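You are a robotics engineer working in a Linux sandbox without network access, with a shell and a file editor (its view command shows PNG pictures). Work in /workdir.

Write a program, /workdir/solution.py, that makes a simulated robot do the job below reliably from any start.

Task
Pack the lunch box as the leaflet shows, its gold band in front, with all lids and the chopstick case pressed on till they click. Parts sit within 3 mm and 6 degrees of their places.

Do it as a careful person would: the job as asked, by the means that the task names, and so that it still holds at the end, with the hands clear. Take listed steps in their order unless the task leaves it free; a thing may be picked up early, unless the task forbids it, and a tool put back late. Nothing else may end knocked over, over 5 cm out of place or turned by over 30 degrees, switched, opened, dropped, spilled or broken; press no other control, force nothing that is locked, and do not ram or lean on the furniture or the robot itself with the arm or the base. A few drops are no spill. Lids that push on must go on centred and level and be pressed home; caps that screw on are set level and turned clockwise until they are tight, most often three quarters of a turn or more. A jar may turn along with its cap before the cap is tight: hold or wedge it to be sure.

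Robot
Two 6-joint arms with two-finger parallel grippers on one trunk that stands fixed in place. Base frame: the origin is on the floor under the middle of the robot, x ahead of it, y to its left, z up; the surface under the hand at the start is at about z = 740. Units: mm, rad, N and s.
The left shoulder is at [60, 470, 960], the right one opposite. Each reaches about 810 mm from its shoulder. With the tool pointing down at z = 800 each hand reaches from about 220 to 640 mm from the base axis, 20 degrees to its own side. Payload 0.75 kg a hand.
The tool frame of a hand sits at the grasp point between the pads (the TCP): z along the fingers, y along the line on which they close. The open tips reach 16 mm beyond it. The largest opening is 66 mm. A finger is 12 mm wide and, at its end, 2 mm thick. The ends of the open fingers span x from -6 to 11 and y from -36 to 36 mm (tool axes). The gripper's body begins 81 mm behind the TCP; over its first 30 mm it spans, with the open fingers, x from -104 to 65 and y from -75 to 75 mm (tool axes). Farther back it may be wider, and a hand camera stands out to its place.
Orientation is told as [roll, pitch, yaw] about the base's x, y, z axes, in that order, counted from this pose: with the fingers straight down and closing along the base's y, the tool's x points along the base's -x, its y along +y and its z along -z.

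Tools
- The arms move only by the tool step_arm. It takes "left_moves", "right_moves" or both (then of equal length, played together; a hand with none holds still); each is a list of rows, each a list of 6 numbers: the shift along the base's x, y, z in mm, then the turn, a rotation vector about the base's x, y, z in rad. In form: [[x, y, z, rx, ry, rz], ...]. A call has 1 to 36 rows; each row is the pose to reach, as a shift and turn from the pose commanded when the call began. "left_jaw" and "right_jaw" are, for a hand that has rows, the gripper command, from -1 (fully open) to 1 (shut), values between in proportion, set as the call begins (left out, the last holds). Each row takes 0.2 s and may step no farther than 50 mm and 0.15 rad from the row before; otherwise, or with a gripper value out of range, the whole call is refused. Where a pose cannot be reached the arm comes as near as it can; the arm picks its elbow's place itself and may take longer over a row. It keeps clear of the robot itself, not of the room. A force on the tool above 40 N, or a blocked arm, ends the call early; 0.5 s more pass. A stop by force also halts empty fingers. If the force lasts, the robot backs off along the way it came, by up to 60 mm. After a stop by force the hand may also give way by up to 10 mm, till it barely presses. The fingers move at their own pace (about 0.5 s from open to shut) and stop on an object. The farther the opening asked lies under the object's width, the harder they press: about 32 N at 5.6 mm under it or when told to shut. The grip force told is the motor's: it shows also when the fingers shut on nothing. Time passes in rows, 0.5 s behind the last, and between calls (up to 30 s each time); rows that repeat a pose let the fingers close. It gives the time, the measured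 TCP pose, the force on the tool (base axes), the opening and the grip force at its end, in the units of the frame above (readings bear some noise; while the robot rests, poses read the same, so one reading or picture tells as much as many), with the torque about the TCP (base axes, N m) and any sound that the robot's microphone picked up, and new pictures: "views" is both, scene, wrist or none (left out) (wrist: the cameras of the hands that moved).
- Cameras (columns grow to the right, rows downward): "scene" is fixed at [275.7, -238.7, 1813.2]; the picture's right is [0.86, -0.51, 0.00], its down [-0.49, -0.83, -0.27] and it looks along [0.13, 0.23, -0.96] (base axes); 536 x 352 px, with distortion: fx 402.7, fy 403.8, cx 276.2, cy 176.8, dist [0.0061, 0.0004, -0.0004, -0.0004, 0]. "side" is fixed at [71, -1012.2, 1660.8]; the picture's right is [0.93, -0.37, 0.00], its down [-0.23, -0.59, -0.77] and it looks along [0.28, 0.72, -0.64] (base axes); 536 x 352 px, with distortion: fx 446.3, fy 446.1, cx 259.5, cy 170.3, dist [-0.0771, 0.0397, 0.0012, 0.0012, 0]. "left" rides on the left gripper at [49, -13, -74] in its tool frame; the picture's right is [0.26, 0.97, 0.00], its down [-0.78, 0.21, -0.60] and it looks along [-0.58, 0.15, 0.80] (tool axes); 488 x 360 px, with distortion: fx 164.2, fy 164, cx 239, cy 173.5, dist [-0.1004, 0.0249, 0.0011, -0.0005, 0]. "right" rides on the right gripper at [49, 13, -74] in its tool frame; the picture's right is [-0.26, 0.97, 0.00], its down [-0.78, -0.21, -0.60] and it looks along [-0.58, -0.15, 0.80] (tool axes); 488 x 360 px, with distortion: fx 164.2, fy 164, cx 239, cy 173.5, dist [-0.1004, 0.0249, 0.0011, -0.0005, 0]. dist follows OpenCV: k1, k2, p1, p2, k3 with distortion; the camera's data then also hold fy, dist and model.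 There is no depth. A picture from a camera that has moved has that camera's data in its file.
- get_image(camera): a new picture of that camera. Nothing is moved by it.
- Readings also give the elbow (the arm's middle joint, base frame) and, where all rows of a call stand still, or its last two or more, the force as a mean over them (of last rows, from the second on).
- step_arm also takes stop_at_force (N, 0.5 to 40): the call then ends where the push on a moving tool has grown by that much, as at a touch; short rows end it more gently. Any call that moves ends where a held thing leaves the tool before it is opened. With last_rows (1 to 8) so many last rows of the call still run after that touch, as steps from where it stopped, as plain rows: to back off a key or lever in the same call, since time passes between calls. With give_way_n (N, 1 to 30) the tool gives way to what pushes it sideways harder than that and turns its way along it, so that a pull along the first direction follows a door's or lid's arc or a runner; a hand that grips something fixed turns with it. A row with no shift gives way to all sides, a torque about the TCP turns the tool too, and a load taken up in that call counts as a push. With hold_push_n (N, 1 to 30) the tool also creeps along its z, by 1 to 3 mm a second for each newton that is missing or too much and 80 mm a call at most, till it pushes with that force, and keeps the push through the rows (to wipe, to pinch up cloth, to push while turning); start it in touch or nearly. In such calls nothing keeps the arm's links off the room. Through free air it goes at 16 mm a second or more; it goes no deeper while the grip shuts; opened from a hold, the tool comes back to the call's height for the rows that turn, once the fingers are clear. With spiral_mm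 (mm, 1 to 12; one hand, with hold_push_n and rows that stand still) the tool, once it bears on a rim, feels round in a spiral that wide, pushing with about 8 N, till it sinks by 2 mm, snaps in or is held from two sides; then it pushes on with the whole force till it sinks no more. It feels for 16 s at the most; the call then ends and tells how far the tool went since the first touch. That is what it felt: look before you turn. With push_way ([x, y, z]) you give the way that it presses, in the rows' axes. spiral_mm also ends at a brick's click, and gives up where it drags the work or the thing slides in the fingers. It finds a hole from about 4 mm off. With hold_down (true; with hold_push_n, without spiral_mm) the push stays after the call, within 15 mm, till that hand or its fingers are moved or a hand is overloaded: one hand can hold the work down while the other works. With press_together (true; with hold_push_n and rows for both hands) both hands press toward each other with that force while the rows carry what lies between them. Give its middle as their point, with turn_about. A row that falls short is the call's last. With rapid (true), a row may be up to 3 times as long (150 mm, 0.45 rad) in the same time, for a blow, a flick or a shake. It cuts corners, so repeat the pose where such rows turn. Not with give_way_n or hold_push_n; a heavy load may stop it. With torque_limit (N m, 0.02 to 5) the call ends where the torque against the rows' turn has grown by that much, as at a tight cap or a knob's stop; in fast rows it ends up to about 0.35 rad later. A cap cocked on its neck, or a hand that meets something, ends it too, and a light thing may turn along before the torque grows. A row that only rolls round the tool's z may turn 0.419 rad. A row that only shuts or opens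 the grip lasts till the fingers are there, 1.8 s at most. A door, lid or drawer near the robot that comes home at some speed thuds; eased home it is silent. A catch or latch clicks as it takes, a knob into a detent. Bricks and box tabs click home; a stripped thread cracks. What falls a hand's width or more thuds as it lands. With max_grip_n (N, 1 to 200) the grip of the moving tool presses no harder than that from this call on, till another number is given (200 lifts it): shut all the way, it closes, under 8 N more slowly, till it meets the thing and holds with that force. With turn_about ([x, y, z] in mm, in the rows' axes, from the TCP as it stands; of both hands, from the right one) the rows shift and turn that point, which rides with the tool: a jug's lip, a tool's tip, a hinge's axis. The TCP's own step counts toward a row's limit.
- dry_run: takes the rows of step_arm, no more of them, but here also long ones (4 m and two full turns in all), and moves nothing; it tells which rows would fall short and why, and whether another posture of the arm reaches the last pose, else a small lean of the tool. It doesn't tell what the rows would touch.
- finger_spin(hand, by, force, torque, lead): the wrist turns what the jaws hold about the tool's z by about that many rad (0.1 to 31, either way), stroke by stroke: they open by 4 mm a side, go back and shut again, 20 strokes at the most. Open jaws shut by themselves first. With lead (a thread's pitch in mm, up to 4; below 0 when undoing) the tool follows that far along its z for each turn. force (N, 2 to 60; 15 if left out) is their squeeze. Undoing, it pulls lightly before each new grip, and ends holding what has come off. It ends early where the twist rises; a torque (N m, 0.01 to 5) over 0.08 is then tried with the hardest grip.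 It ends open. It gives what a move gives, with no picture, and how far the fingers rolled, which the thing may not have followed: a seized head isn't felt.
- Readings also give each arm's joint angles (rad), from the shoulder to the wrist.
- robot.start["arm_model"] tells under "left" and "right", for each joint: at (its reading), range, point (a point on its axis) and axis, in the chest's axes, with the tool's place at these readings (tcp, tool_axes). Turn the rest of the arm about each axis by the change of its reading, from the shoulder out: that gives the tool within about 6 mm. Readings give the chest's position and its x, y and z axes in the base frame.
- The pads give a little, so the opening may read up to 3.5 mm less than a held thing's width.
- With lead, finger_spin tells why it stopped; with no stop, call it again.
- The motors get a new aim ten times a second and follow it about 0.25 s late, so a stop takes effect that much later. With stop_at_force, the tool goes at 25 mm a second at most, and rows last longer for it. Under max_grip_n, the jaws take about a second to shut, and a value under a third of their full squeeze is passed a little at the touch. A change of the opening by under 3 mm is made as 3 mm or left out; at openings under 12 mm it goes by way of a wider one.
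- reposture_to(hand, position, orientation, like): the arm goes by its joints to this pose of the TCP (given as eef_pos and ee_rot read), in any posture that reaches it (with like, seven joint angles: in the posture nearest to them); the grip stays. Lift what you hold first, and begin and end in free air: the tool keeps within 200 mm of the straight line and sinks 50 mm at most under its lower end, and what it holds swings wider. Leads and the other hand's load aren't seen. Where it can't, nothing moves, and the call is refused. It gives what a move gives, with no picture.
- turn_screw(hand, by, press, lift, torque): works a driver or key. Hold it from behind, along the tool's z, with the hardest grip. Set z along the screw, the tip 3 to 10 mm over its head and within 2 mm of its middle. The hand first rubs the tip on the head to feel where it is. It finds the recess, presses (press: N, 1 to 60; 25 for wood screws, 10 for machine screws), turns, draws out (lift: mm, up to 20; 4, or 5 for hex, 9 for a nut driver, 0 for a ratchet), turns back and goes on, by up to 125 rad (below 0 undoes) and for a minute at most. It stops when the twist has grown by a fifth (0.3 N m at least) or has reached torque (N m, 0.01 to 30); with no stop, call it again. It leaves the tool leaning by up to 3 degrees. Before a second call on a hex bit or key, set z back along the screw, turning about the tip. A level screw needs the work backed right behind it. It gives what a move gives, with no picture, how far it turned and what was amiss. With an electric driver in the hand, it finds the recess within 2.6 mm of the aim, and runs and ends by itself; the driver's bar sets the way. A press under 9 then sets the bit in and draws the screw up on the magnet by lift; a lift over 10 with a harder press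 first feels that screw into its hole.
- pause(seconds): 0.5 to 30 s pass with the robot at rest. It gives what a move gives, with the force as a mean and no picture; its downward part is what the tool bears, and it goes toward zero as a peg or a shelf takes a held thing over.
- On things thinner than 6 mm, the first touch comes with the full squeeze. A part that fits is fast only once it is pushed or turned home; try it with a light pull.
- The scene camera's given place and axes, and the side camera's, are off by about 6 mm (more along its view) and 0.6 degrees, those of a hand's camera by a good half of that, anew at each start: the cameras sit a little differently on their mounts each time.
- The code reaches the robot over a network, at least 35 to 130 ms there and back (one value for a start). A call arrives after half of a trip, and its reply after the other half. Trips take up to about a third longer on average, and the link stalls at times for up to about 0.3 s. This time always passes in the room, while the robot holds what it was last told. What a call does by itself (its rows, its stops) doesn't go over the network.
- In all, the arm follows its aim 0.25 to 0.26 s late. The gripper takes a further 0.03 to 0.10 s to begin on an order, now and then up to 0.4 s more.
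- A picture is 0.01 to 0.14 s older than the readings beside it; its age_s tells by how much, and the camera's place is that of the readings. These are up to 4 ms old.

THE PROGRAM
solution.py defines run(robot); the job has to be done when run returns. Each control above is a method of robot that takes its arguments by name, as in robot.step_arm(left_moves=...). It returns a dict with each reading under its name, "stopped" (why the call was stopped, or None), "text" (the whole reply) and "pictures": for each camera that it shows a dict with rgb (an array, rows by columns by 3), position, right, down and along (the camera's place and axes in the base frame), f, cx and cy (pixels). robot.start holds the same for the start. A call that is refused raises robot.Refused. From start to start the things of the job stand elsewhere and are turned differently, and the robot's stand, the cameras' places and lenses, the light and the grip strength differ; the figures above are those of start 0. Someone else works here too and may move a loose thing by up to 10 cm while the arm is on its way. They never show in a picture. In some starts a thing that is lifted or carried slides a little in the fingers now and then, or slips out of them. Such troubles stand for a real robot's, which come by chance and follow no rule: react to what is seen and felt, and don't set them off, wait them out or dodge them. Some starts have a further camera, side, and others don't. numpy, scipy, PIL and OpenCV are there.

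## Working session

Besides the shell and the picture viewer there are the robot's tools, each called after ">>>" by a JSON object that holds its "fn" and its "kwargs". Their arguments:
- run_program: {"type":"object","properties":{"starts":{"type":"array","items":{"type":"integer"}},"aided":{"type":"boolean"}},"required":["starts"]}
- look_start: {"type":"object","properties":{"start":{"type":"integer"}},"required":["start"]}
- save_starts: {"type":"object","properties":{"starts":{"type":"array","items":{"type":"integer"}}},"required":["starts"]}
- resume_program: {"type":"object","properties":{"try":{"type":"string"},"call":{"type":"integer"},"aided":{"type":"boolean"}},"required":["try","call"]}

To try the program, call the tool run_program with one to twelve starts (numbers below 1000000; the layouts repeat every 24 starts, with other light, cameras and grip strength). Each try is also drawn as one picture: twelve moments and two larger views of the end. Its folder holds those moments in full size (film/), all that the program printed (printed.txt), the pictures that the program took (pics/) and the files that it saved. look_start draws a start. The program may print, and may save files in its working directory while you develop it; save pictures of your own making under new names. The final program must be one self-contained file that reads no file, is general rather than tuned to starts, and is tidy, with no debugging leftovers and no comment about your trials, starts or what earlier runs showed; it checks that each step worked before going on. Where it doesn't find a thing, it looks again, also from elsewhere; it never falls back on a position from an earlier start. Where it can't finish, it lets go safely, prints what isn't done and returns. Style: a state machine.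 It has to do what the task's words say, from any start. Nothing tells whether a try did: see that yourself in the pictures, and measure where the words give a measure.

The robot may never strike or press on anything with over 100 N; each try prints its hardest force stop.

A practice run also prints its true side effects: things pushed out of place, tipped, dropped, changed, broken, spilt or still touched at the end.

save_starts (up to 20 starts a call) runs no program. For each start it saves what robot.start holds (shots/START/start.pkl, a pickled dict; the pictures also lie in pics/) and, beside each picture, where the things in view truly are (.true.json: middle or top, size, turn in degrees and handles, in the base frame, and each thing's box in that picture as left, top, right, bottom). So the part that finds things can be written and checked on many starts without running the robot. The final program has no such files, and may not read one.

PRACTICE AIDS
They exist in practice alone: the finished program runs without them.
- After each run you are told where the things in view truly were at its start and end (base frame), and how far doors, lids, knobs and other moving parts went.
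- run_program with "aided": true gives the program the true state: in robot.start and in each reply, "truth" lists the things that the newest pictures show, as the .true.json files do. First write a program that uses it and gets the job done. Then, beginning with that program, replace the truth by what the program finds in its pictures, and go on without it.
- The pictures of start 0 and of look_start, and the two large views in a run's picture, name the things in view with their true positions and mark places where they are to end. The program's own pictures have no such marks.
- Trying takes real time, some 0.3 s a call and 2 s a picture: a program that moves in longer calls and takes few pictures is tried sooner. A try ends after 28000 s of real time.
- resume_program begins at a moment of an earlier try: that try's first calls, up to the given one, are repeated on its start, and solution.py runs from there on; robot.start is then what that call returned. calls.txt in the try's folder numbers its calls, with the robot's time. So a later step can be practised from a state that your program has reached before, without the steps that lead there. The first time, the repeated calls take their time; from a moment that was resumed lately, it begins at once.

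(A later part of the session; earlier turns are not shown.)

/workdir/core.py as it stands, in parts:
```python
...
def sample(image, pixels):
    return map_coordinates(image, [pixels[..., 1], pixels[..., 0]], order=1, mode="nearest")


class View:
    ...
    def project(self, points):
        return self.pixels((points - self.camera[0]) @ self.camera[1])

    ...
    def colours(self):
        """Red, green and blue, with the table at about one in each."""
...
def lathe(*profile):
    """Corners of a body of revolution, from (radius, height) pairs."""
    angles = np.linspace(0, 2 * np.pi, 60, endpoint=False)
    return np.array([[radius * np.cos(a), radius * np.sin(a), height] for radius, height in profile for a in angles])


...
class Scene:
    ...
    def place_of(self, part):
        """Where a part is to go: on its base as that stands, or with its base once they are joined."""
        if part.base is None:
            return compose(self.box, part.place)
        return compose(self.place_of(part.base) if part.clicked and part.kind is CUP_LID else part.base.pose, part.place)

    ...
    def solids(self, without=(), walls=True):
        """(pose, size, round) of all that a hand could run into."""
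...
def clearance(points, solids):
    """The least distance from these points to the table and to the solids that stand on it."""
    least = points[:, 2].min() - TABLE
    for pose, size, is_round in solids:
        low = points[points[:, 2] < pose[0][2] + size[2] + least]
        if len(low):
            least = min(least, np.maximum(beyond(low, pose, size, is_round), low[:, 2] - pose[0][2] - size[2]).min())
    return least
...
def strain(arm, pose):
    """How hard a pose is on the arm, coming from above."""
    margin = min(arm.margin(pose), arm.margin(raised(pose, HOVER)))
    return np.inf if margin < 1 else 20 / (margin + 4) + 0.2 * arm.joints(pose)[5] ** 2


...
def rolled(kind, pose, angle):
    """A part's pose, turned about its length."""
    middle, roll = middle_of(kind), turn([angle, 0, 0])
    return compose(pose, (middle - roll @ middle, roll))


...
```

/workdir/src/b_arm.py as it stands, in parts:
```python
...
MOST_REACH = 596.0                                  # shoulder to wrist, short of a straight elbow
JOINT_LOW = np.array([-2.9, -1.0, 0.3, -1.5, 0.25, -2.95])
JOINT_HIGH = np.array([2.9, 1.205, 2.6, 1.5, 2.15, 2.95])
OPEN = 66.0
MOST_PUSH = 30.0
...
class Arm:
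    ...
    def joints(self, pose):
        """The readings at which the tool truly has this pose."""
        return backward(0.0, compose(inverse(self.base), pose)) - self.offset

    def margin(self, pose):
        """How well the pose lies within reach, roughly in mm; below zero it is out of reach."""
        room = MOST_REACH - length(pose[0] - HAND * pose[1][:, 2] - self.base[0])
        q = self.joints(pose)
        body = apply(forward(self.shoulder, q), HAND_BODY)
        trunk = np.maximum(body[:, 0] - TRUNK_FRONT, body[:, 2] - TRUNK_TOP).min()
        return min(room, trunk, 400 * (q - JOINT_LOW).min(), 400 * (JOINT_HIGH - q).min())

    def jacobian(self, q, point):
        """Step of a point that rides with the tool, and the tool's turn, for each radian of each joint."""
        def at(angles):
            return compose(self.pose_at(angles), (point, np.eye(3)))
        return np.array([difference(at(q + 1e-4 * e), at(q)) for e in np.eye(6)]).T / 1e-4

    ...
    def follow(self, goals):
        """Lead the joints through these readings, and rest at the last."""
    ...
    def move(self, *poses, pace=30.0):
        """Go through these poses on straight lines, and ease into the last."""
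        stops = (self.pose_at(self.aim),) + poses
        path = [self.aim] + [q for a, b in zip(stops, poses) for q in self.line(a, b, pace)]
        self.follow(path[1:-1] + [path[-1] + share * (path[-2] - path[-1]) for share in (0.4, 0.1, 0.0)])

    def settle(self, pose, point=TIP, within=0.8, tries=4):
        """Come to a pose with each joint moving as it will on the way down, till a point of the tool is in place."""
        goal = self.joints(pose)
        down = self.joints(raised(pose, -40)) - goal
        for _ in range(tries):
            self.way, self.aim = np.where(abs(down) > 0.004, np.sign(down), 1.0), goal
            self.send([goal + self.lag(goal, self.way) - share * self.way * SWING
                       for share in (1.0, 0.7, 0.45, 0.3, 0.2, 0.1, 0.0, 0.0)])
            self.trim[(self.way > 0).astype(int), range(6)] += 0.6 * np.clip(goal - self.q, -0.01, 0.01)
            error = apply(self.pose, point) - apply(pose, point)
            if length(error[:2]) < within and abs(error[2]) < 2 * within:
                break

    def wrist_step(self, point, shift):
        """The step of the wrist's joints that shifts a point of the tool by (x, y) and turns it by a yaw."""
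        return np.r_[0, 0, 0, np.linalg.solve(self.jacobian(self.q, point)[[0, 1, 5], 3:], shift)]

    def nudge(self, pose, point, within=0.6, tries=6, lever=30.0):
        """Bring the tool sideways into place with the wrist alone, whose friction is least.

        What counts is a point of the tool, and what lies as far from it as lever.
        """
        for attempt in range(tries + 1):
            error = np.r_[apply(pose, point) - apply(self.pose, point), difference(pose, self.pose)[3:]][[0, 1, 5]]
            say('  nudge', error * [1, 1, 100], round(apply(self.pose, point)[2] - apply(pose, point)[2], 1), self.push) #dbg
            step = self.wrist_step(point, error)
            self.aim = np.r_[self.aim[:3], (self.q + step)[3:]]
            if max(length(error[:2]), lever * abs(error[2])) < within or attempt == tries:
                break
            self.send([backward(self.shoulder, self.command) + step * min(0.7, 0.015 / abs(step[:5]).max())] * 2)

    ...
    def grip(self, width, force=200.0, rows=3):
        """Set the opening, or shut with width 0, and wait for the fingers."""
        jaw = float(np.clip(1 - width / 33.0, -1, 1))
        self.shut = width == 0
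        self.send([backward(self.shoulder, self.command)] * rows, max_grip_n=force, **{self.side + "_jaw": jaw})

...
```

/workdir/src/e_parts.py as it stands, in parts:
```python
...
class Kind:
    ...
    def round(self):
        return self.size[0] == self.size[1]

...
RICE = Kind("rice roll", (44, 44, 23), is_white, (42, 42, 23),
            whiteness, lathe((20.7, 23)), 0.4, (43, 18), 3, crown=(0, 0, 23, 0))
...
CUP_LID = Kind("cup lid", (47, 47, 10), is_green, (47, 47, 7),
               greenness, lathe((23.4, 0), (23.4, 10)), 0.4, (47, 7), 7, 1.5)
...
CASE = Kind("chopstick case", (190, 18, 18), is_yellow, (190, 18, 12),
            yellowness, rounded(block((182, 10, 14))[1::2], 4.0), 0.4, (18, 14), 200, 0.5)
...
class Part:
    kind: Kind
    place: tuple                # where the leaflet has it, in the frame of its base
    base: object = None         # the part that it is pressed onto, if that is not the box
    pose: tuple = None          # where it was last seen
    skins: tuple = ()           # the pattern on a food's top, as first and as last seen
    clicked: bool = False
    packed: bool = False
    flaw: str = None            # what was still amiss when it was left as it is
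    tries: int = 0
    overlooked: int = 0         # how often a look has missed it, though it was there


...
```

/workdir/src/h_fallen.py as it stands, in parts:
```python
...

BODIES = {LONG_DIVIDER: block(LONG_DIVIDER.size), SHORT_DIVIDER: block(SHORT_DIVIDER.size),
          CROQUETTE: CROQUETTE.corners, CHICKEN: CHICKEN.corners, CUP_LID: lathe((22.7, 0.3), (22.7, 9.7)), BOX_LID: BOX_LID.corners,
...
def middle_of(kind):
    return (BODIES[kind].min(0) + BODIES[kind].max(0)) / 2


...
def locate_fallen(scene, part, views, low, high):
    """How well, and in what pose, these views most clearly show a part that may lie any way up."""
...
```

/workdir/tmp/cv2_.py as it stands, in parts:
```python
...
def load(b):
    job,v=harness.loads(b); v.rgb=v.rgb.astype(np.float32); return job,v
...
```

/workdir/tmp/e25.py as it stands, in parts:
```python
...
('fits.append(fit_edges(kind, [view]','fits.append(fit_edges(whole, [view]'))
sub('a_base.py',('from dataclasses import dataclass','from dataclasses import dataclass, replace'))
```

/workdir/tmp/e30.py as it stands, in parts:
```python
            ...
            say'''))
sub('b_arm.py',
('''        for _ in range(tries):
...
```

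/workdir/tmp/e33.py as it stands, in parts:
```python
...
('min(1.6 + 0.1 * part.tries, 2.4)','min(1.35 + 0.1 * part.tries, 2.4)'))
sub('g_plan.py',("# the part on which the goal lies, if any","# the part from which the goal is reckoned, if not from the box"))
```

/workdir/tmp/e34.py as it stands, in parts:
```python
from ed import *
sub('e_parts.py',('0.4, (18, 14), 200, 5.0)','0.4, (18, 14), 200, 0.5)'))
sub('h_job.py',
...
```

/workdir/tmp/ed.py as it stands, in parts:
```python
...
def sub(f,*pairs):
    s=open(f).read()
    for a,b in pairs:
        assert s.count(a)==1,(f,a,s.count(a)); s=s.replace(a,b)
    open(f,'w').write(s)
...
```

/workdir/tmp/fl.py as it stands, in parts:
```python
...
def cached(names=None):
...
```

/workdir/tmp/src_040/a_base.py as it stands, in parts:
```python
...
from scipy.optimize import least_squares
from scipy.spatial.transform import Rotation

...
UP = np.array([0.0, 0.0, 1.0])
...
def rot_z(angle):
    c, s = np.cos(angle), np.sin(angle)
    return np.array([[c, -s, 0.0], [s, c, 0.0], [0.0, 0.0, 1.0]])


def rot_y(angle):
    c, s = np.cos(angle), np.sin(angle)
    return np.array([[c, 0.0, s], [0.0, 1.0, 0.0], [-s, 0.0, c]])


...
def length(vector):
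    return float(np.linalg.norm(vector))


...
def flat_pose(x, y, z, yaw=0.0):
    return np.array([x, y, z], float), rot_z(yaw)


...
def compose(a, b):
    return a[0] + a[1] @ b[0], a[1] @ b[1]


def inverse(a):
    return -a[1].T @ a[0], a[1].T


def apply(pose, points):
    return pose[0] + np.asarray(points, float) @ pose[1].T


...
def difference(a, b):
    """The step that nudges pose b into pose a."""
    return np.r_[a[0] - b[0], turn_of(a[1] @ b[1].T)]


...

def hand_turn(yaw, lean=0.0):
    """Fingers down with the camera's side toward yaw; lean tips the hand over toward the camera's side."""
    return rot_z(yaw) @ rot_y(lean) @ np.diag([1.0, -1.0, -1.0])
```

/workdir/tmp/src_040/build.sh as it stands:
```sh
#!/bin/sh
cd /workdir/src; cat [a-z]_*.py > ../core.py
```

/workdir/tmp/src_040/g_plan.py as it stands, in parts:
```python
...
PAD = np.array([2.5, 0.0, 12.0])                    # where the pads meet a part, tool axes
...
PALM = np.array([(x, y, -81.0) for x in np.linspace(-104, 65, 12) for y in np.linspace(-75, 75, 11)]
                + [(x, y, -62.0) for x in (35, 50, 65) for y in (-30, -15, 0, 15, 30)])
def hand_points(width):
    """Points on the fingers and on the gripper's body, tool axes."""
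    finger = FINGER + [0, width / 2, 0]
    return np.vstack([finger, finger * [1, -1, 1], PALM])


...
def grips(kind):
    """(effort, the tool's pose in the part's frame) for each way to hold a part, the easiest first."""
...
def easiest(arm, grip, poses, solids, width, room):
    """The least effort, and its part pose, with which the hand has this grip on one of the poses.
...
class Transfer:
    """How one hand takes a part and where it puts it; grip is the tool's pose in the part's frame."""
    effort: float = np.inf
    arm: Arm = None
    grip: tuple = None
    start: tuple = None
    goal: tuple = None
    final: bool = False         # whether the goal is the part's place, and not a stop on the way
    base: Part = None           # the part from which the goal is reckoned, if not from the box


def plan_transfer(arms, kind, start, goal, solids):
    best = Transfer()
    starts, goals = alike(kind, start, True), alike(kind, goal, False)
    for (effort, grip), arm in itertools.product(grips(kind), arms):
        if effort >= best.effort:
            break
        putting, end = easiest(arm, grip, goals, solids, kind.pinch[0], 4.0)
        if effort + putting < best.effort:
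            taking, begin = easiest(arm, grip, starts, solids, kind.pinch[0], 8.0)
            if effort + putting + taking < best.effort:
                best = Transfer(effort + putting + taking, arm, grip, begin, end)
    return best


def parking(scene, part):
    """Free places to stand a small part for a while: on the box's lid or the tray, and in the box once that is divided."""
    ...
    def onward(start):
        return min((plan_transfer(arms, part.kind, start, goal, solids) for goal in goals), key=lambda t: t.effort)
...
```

```bash
cd /workdir/tmp; python - <<'P'
from ed import *
sub('a_base.py',('''def hand_turn(''','''def backed(tool, way):
    """A tool pose drawn back along the fingers."""
    return tool[0] - way * tool[1][:, 2], tool[1]


def hand_turn('''))
sub('b_arm.py',('''JOINT_LOW = np.array([-2.9, -1.0, 0.3, -1.5, 0.25, -2.95])
JOINT_HIGH = np.array([2.9, 1.205, 2.6, 1.5, 2.15, 2.95])
''','''JOINT_LOW = np.array([-2.9, -1.0, 0.3, -2.9, 0.25, -2.95])
JOINT_HIGH = np.array([2.9, 1.205, 2.6, 2.9, 2.15, 2.95])
'''),
('''    def margin(self, pose):
        """How well the pose lies within reach, roughly in mm; below zero it is out of reach."""
''','''    def margin(self, pose, twist=1.5):
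        """How well the pose lies within reach with the forearm twisted no further, in about mm; below zero it does not."""
'''),
('''        return min(room, trunk, 400 * (q - JOINT_LOW).min(), 400 * (JOINT_HIGH - q).min())
''','''        return min(room, trunk, 400 * min((q - JOINT_LOW).min(), (JOINT_HIGH - q).min(), twist - abs(q[3])))
'''),
('''    def settle(self''','''    def swing(self, pose):
        """Go to a pose joint by joint, however far the wrist has to bend for it."""
        start, step = self.aim, self.joints(pose) - self.aim
        rows = int(abs(step).max() / 0.07) + 4
        self.follow([start + step * (1 - np.cos(np.pi * row / rows)) / 2 for row in range(1, rows + 1)])

    def reach(self, pose, point):
        """Go straight to a pose nearby, wherever the fingers point, and make up for falling short."""
        self.move(pose, pace=10)
        self.follow([self.aim + self.joints(pose) - self.q] * 2)
        self.nudge(pose, point, within=0.8, tries=4, axes=pose[1])

    def settle(self'''),
('''    def wrist_step(self, point, shift):
        """The step of the wrist's joints that shifts a point of the tool by (x, y) and turns it by a yaw."""
        return np.r_[0, 0, 0, np.linalg.solve(self.jacobian(self.q, point)[[0, 1, 5], 3:], shift)]

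    def nudge(self, pose, point, within=0.6, tries=6, lever=30.0):
        """Bring the tool sideways into place with the wrist alone, whose friction is least.
''','''    def wrist_step(self, point, shift, axes=np.eye(3)):
        """The step of the wrist's joints that shifts a point of the tool along x and y and turns it about z."""
        slope = np.kron(np.eye(2), axes.T) @ self.jacobian(self.q, point)
        return np.r_[0, 0, 0, np.linalg.solve(slope[[0, 1, 5], 3:], shift)]

    def nudge(self, pose, point, within=0.6, tries=6, lever=30.0, axes=np.eye(3)):
        """Bring the tool into place across the z of these axes with the wrist alone, whose friction is least.
'''),
('''            error = np.r_[apply(pose, point) - apply(self.pose, point), difference(pose, self.pose)[3:]][[0, 1, 5]]
''','''            error = np.r_[(apply(pose, point) - apply(self.pose, point)) @ axes[:, :2], difference(pose, self.pose)[3:] @ axes[:, 2]]
'''),
("            step = self.wrist_step(point, error)\n","            step = self.wrist_step(point, error, axes)\n"))
sub('e_parts.py',('''    clicked: bool = False
''','''    astray: np.ndarray = None   # the point near which it may have fallen since
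    clicked: bool = False
'''),('''    tries: int = 0
''','''    tries: int = 0
    rescues: int = 0            # how often it was to be picked up as it lay
'''))
sub('g_plan.py',('''    base: Part = None           # the part from which the goal is reckoned, if not from the box
''','''    base: Part = None           # the part from which the goal is reckoned, if not from the box
    width: float = 0.0          # of the part between the pads
    onward: "Transfer" = None   # of the other hand, if that takes the part over at the goal, in the air
'''),
("    final: bool = False         # whether the goal","    final: bool = False         # whether the goal"),
("best = Transfer(effort + putting + taking, arm, grip, begin, end)","best = Transfer(effort + putting + taking, arm, grip, begin, end, width=kind.pinch[0])"))
open('h_fallen.py','a').write('''

def loose_grips(kind, pose):
    """(effort, width, the tool's pose in the part's frame) for each way to hold a part that lies in this pose."""
    pinches = [(side * np.eye(3)[1], kind.pinch[0]) for side in (1, -1)]
    if kind.round:
        pinches = [(rot_z(yaw)[:, 0], kind.pinch[0]) for yaw in np.radians(np.arange(0, 360, 15))]
    if kind.slots or kind in (RICE, CUP_LID):
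        pinches += [(side * UP, kind.size[2]) for side in (1, -1)]
    offsets = (20, -20, 40, -40, 60, -60) if kind.slots else (0,)
    found = []
    for (closing, width), lean, offset in itertools.product(pinches, np.radians(np.arange(-40, 51, 10)), offsets):
        down = -pose[1][2] + (pose[1][2] @ closing) * closing
        if length(down) > 0.7:
            tool = np.array([np.cross(closing, down) / length(down), closing, down / length(down)]).T @ rot_y(lean)
            effort = (np.arccos(np.clip(-pose[1][2] @ tool[:, 2], -1, 1)) / 0.3) ** 2 + (offset / 40) ** 2
            point = middle_of(kind) + [offset, 0, 0]
            found += [(effort + more, width, backed((point - tool @ PAD, tool), back))
                      for back, more in ((0.0, 0.0), (2.5, 0.3), (12.0, -0.5)) if back < 3 or width < 24 and kind is not CASE]
    return sorted(found, key=lambda option: option[0])


def hand_gap(grips, widths):
    """The least distance between two hands with these poses and openings."""
    gaps = []
    for one, other in ((0, 1), (1, 0)):
        points = apply(compose(inverse(grips[one]), grips[other]), hand_points(widths[other]))
        gaps.append(np.maximum(PALM.min(0) - [0, 0, 200] - points, points - PALM[:, :2].max(0).tolist() - [-81]).max(1).min() - 8)
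    return min(*gaps, cdist(*(apply(grip, hand_points(width)) for grip, width in zip(grips, widths))).min())


def aside(arm, tool):
    """Where a hand waits before and after it meets the other in this pose."""
    return backed(tool, 70.0)[0] + [0, 70.0 * arm.sign, 0], tool[1]


def plan_meeting(arms, grips):
    """The pose in the air in which the left and the right hand can best have these grips on a part, if any."""
    across = Rotation.align_vectors([[0, 1, 0]], [grips[1][1][:, 2] - grips[0][1][:, 2]])[0].as_matrix()
    best = (10.0, None)
    for yaw, pitch, *point in itertools.product((0, 0.4, -0.4, 0.8, -0.8), np.arange(18) * np.pi / 9,
                                                (400, 480, 560), (0, 90, -90), (950, 1020)):
        pose = np.array(point, float), rot_z(yaw) @ rot_y(pitch) @ across
        tools = [(arm, compose(pose, grip)) for arm, grip in zip(arms, grips)]
        if all(tool[1][2, 2] < 0.2 and arm.margin(tool, np.pi) > best[0] for arm, tool in tools):
            margin = min(arm.margin(stop, np.pi) for arm, tool in tools for stop in (tool, backed(tool, 70.0), aside(arm, tool)))
            best = max(best, (margin, pose), key=lambda option: option[0])
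    say('  meeting', round(best[0])) #dbg
    return best[1]


def plan_rescue(arms, part, pose, places, solids):
    """How to stand a part that lies in this pose at one of these places: with one hand if it can be, else with both.

    Each new try for the same part weighs the grips a little differently.
    """
    kind, chance = part.kind, np.random.default_rng(part.rescues)
    yaws = np.radians(np.arange(0, 360, 30 if kind.round else 180))
    goals = [(0.0, compose(place, flat_pose(0, 0, 0, yaw))) for place in places for yaw in yaws]

    def taking(arm, effort, width, grip):
        effort += easiest(arm, grip, [(0.0, pose)], solids, width, 8.0)[0] + 3 * (part.rescues - 1) * chance.random()
        return Transfer(effort, arm, grip, pose, width=width)

    def putting(arm, width, grip):
        lean = np.arccos(np.clip(-grip[1][2, 2], -1, 1))
        if width != kind.pinch[0] or lean > (0.9 if kind.round else 0.55):
            return Transfer()
        effort, goal = easiest(arm, grip, goals, solids, width, 4.0)
        return Transfer(effort + (lean / (0.3 if kind.round else 0.15)) ** 2, arm, grip, pose, goal, width=width)
    takes = sorted((taking(arm, *option) for option in loose_grips(kind, pose) for arm in arms), key=lambda take: take.effort)
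    best = Transfer(HAND_OVER + takes[0].effort)
    for take in itertools.takewhile(lambda take: take.effort < best.effort, takes):
        put = putting(take.arm, take.width, take.grip)
        best = min(best, replace(put, effort=take.effort + put.effort), key=lambda transfer: transfer.effort)
    if best.arm is not None or best.effort == np.inf:
        return best
    puts = [putting(arm, width, grip) for _, width, grip in loose_grips(kind, flat_pose(0, 0, 0))[:100] for arm in arms]
    pairs = [(take, put) for take in takes[:30] for put in puts if take.arm is not put.arm and take.effort + put.effort < np.inf]
    clear = (pair for pair in sorted(pairs, key=lambda pair: pair[0].effort + pair[1].effort)
             if hand_gap([hand.grip for hand in pair], [min(hand.width + 20, OPEN) for hand in pair]) > 9)
    for take, put in itertools.islice(clear, 40):
        meeting = plan_meeting(arms, [hand.grip for hand in sorted((take, put), key=lambda hand: -hand.arm.sign)])
        if meeting is not None:
            return replace(take, goal=meeting, onward=put)
    return Transfer()
''')
sub('h_fallen.py',("np.maximum(PALM.min(0) - [0, 0, 200] - points, points - PALM[:, :2].max(0).tolist() - [-81]).max(1).min() - 8","np.maximum([-104, -75, -280] - points, points - [65, 75, -81]).max(1).min() - 8"),
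('''BODIES = {''','''HAND_OVER = 18.0                                    # the effort of passing a part from hand to hand
BODIES = {'''))
sub('a_base.py',("from scipy.spatial.transform","from scipy.spatial.distance import cdist\nfrom scipy.spatial.transform"))
P
sh ../src/build.sh; cat > tp.py <<'P'
from fl import *
import time,os,builtins
builtins.extra={}
cache=pickle.load(open('poses.pkl','rb')) if os.path.exists('poses.pkl') else {}
for F,job,part,V in cached(sys.argv[1:]):
    t=F['truth']; k=part.kind; c=np.array(t['centre'])
    if F['id'] not in cache:
        s=max(k.patch[:2])/2+45; cache[F['id']]=C.locate_fallen(job.scene,part,V,c[:2]-s,c[:2]+s); pickle.dump(cache,open('poses.pkl','wb'))
    w,p=cache[F['id']]
    if t['tilt']==0 and c[2]<765: continue
    t0=time.time(); part.rescues=1; sc=job.scene; log=[]; builtins.say=lambda *a:log.append(a[-1])
    pl=C.plan_rescue(job.arms,part,p,C.parking(sc,part)+[part.pose] if k.round else [sc.place_of(part)],sc.solids([part]))
    ang=lambda R:round(np.degrees(np.arccos(-R[2,2])))
    print(F['id'][4:],k.name[:5],t['tilt'],f'{w:.2f} t{180-ang(p[1])}',pl.arm and f"{pl.arm.side[0]} e{pl.effort:.0f} w{pl.width} take{ang(p[1]@pl.grip[1])} "+(f'over{log} put{ang(pl.onward.grip[1])}' if pl.onward else f'put{ang(pl.grip[1])}'),f'{time.time()-t0:.0f}s',flush=True)
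P
timeout 570 python tp.py
```

```text
105.0 croqu 159 0.93 t164 l e3 w42 take7 over[153] put0 4s
105.1 croqu 160 0.93 t162 l e1 w42 take1 over[148] put0 5s
105.2 chick 0 0.71 t0 l e0 w39 take0 put0 0s
105.3 chick 160 0.84 t180 r e0 w39 take0 over[155] put0 4s
105.4 rice  6 0.71 t4 l e1 w43 take4 put0 1s
105.7 cup l 20 0.93 t22 r e4 w47 take13 put11 2s
105.8 cup l 121 0.72 t122 None 0s
105.9 box l 1 0.94 t1 r e1 w28 take1 put0 0s
105.10 chops 1 0.94 t4 r e5 w18 take4 put0 0s
112.0 rice  180 0.60 t180 r e7 w43 take20 over[157] put0 3s
112.1 cup l 180 0.87 t180 None 10s
112.5 kimch 180 0.75 t180 r e3 w40 take10 over[146] put0 4s
112.6 chick 78 0.91 t101 l e1 w39 take2 over[104] put0 3s
112.7 rice  180 0.66 t180 r e4 w43 take10 over[157] put0 4s
112.8 box l 3 0.94 t3 r e1 w28 take2 put2 0s
112.9 chops 84 0.88 t21 r e6 w18 take21 put0 0s
113.2 cup l 180 0.60 t3 r e10 w47 take20 put19 1s
113.3 chick 7 0.88 t0 l e1 w39 take10 put10 0s
113.7 kimch 84 0.68 t86 r e17 w40 take43 put46 0s
113.8 rice  74 0.60 t74 l e5 w23 take16 over[111] put10 4s
113.9 box l 3 0.89 t3 r e1 w28 take3 put2 0s
113.10 chops 90 0.95 t1 r e4 w18 take1 put0 0s
114.0 croqu 17 0.91 t16 l e7 w42 take0 put16 1s
114.1 kimch 180 0.80 t180 r e1 w40 take0 over[158] put10 5s
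114.2 rice  180 0.69 t176 l e2 w43 take1 over[147] put0 4s
114.3 chick 160 0.90 t180 l e1 w39 take0 over[157] put0 3s
114.4 kimch 84 0.73 t84 r e13 w40 take40 put44 0s
114.5 croqu 159 0.90 t162 r e1 w42 take4 over[143] put0 5s
114.6 rice  84 0.69 t82 l e18 w43 take40 put42 0s
114.8 cup l 123 0.59 t123 None 0s
114.9 box l 12 0.90 t11 r e1 w28 take13 put2 0s
115.0 rice  93 0.56 t93 l e3 w23 take3 over[115] put0 4s
115.1 chick 0 0.83 t0 l e1 w39 take0 put0 0s
115.2 kimch 180 0.72 t180 r e1 w40 take10 over[151] put0 5s
115.4 kimch 84 0.56 t84 r e2 w40 take20 over[107] put0 5s
115.5 chick 16 0.72 t0 l e1 w39 take0 put0 1s
115.8 box l 19 0.92 t19 r e2 w28 take20 put1 0s
116.0 long  5 0.78 t5 l e2 w4 take2 put4 0s
116.1 short 74 0.95 t72 None 0s
117.0 long  91 0.93 t90 l e1 w46 take0 over[104] put0 1s
117.1 short 42 0.73 t107 l e2 w46 take20 over[103] put0 0s
118.0 long  90 0.89 t92 None 0s
118.1 short 93 0.94 t93 None 0s
119.0 long  70 0.90 t67 None 0s
119.1 short 102 0.83 t101 l e6 w46 take11 over[111] put0 1s
```

```bash
cd /workdir/tmp; wc -l ../src/*.py | tail -4; cat > tq.py <<'P'
from fl import *
import builtins
builtins.extra={}
cache=pickle.load(open('poses.pkl','rb'))
for F,job,part,V in cached(['cup','long','short']):
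    if F['id'][4:] not in sys.argv[1:]: continue
    k=part.kind; w,p=cache[F['id']]; sc=job.scene; S=sc.solids([part])
    names=['tray','holder']+['wall','rib']*4+[n for o in sc.parts if o is not part for n in [o.kind.name]*(2 if o is sc.lid else 1)]
    R=[]
    for e,wd,g in C.loose_grips(k,p):
        T=C.compose(p,g); pts=C.apply(T,C.hand_points(wd)); st=min(C.strain(a,T) for a in job.arms)
        R.append((C.clearance(pts,S),st,e,wd,pts))
    ok=[r for r in R if r[1]<np.inf]
    print(F['id'],k.name,C.apply(p,C.middle_of(k)),'low',C.apply(p,C.BODIES[k])[:,2].min().round(1),len(R),'reachable',len(ok))
    if ok:
        c,st,e,wd,pts=max(ok,key=lambda r:r[0]); print('   best gap',round(c,1),'e',round(e,1),'w',wd,'table',round(pts[:,2].min()-740,1),[(n,round(float(C.clearance(pts,[s])),1)) for n,s in zip(names,S) if C.clearance(pts,[s])<min(1,pts[:,2].min()-740.1)])
    if k is C.CUP_LID and F['truth']['tilt']==180: print('   parking',len(C.parking(sc,part)))
P
python tq.py 105.8 112.1 114.8 116.1 118.0 118.1 119.0
```

```text
   215 ../src/g_plan.py
   231 ../src/h_fallen.py
   742 ../src/i_job.py
  2444 total
038/105.8 cup lid [259.  -49.3 766.9] low 745.2 380 reachable 169
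   best gap -1.6 e 3.5 w 47 table 19.3 [('long divider', -1.6)]
039/112.1 cup lid [ 308.  -257.8  745.6] low 740.9 480 reachable 326
   best gap 4.1 e 0.3 w 47 table 4.1 []
   parking 10
039/114.8 cup lid [ 355.8 -128.1  766.7] low 745.2 380 reachable 222
   best gap -1.8 e 4.5 w 10 table 27.6 [('wall', 0.5), ('short divider', -1.8)]
040/116.1 short divider [430.6 165.6 748.3] low 737.8 240 reachable 188
   best gap -3.9 e 3.6 w 46 table -2.0 [('holder', -3.9)]
040/118.0 long divider [616.8 115.  757. ] low 753.4 240 reachable 34
   best gap -2.0 e 3.9 w 46 table 12.9 [('holder', -1.1), ('short divider', -2.0)]
040/118.1 short divider [ 393.8 -118.6  774.3] low 744.0 240 reachable 222
   best gap 26.6 e 1.9 w 46 table 36.4 []
040/119.0 long divider [510.7  90.  747.9] low 736.9 240 reachable 14
   best gap -6.2 e 9.5 w 46 table -6.2 []
```

```bash
cd /workdir/tmp; cat > tq.py <<'P'
from fl import *
import builtins
cache=pickle.load(open('poses.pkl','rb'))
for F,job,part,V in cached(['cup']):
    k=part.kind; t=F['truth']; c=np.array(t['centre'])
    w,p=cache[F['id']]; cen=C.apply(p,C.middle_of(k))
    opts=sorted(((v,q) for v in V for q in (p,C.rolled(k,p,np.pi))),key=lambda o:-(o[1][1][:,2]@(o[0].camera[0]-cen)/C.length(o[0].camera[0]-cen)-C.length(o[0].camera[0]-cen)/1000))
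    out=[]
    for v,q in opts[:3]:
        R=np.arange(12,23.1,.5); pts=np.array([C.lathe((r,10)) for r in R]); g=np.log(C.sample(v.colours()[1],v.project(C.apply(q,pts))))
        dip=np.max([g[i:].max(0)-g[i] for i in range(8,len(R))],0)
        img=np.log(v.colours()[1]+.02); bh=cv2.morphologyEx(img,cv2.MORPH_BLACKHAT,cv2.getStructuringElement(cv2.MORPH_ELLIPSE,(9,9)))
        b=C.sample(bh,v.project(C.apply(q,pts)))[10:19].max(0)
        out.append((round(float(np.median(b)),3),round(float(np.percentile(b,25)),3)))
    print(F['id'],t['tilt'],out)
P
python tq.py; cd ../runs; grep -n "STATE take croq" -A12 041_start200/dbg.txt | head -14 | cut -c1-150; python - <<'P'
import pickle
L=pickle.load(open('/workdir/runs/041_start200/log.pkl','rb'))
print([(i,round((1-e[1][k])*33)) for i,e in enumerate(L) if e[1] for k in e[1] if k.endswith('_jaw') and 330<i<760 and -1<e[1][k]<1])
P
```

```text
038/105.7 20 [(0.002, 0.001), (0.005, 0.002), (0.027, 0.006)]
038/105.8 121 [(0.099, 0.007), (0.089, 0.03), (0.022, 0.0)]
039/112.1 180 [(0.248, 0.194), (0.244, 0.12), (0.25, 0.173)]
039/112.4 0 [(0.02, 0.014), (0.014, 0.008), (0.025, 0.013)]
039/113.2 180 [(0.256, 0.136), (0.285, 0.174), (0.253, 0.154)]
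039/113.5 0 [(0.005, 0.003), (0.027, 0.016), (0.004, 0.002)]
039/114.7 0 [(0.017, 0.008), (0.014, 0.007), (0.056, 0.02)]
039/114.8 123 [(0.18, 0.091), (0.081, 0.034), (0.048, 0.028)]
039/115.6 0 [(0.02, 0.007), (0.025, 0.008), (0.04, 0.018)]
039/115.7 0 [(0.018, 0.001), (0.038, 0.009), (0.053, 0.043)]
275:[419 731s] STATE take croquette
276-[422 734s] part croquette left [-0.3  0.   0.  -0. ] 1.0 56
277-[422 734s]   skin croquette [-0.1 -0.3 -0.1  0.   0. ] 0.96
278-[428 746s]   nudge [ 0.7 -0.1  0.8] 0.1 3.5
279-[429 749s] gripped 41.4 4.5 [ 0.2  0.3 -0.2  0.1  0.1  0.1]
280-[431 753s] STATE carry croquette
281-[435 759s]   skin croquette [-0.6 -0.1  0.7 -0.2 -0.5] 0.92
282-[435 759s] held [-0.6 -0.1 -0.2 -0.  -0.   1.3] skin 41.2
283-[435 759s] box left [-0.2 -0.9 -0.2 -0.4] 0.91 49 59.0
284-[439 765s]   skin croquette [-0.   0.  -0.2  0.1 -0.6] 0.92
285-[439 765s] held [-0.   0.   0.1  0.   0.  -0.4] skin 41.2
286-[439 765s] box left [-0.4  0.2 -0.4  0.1] 0.93 50 72.8
287-[442 772s] over [ 0.  -0.2  0.4  0.2  0.2 -0. ]
--
[(342, 14), (360, 24), (402, 14), (423, 46), (448, 46), (469, 46), (493, 46), (508, 46), (521, 46), (554, 59), (577, 43), (598, 59), (621, 43), (642, 63), (667, 47), (688, 63), (710, 47), (729, 60), (751, 44)]
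```

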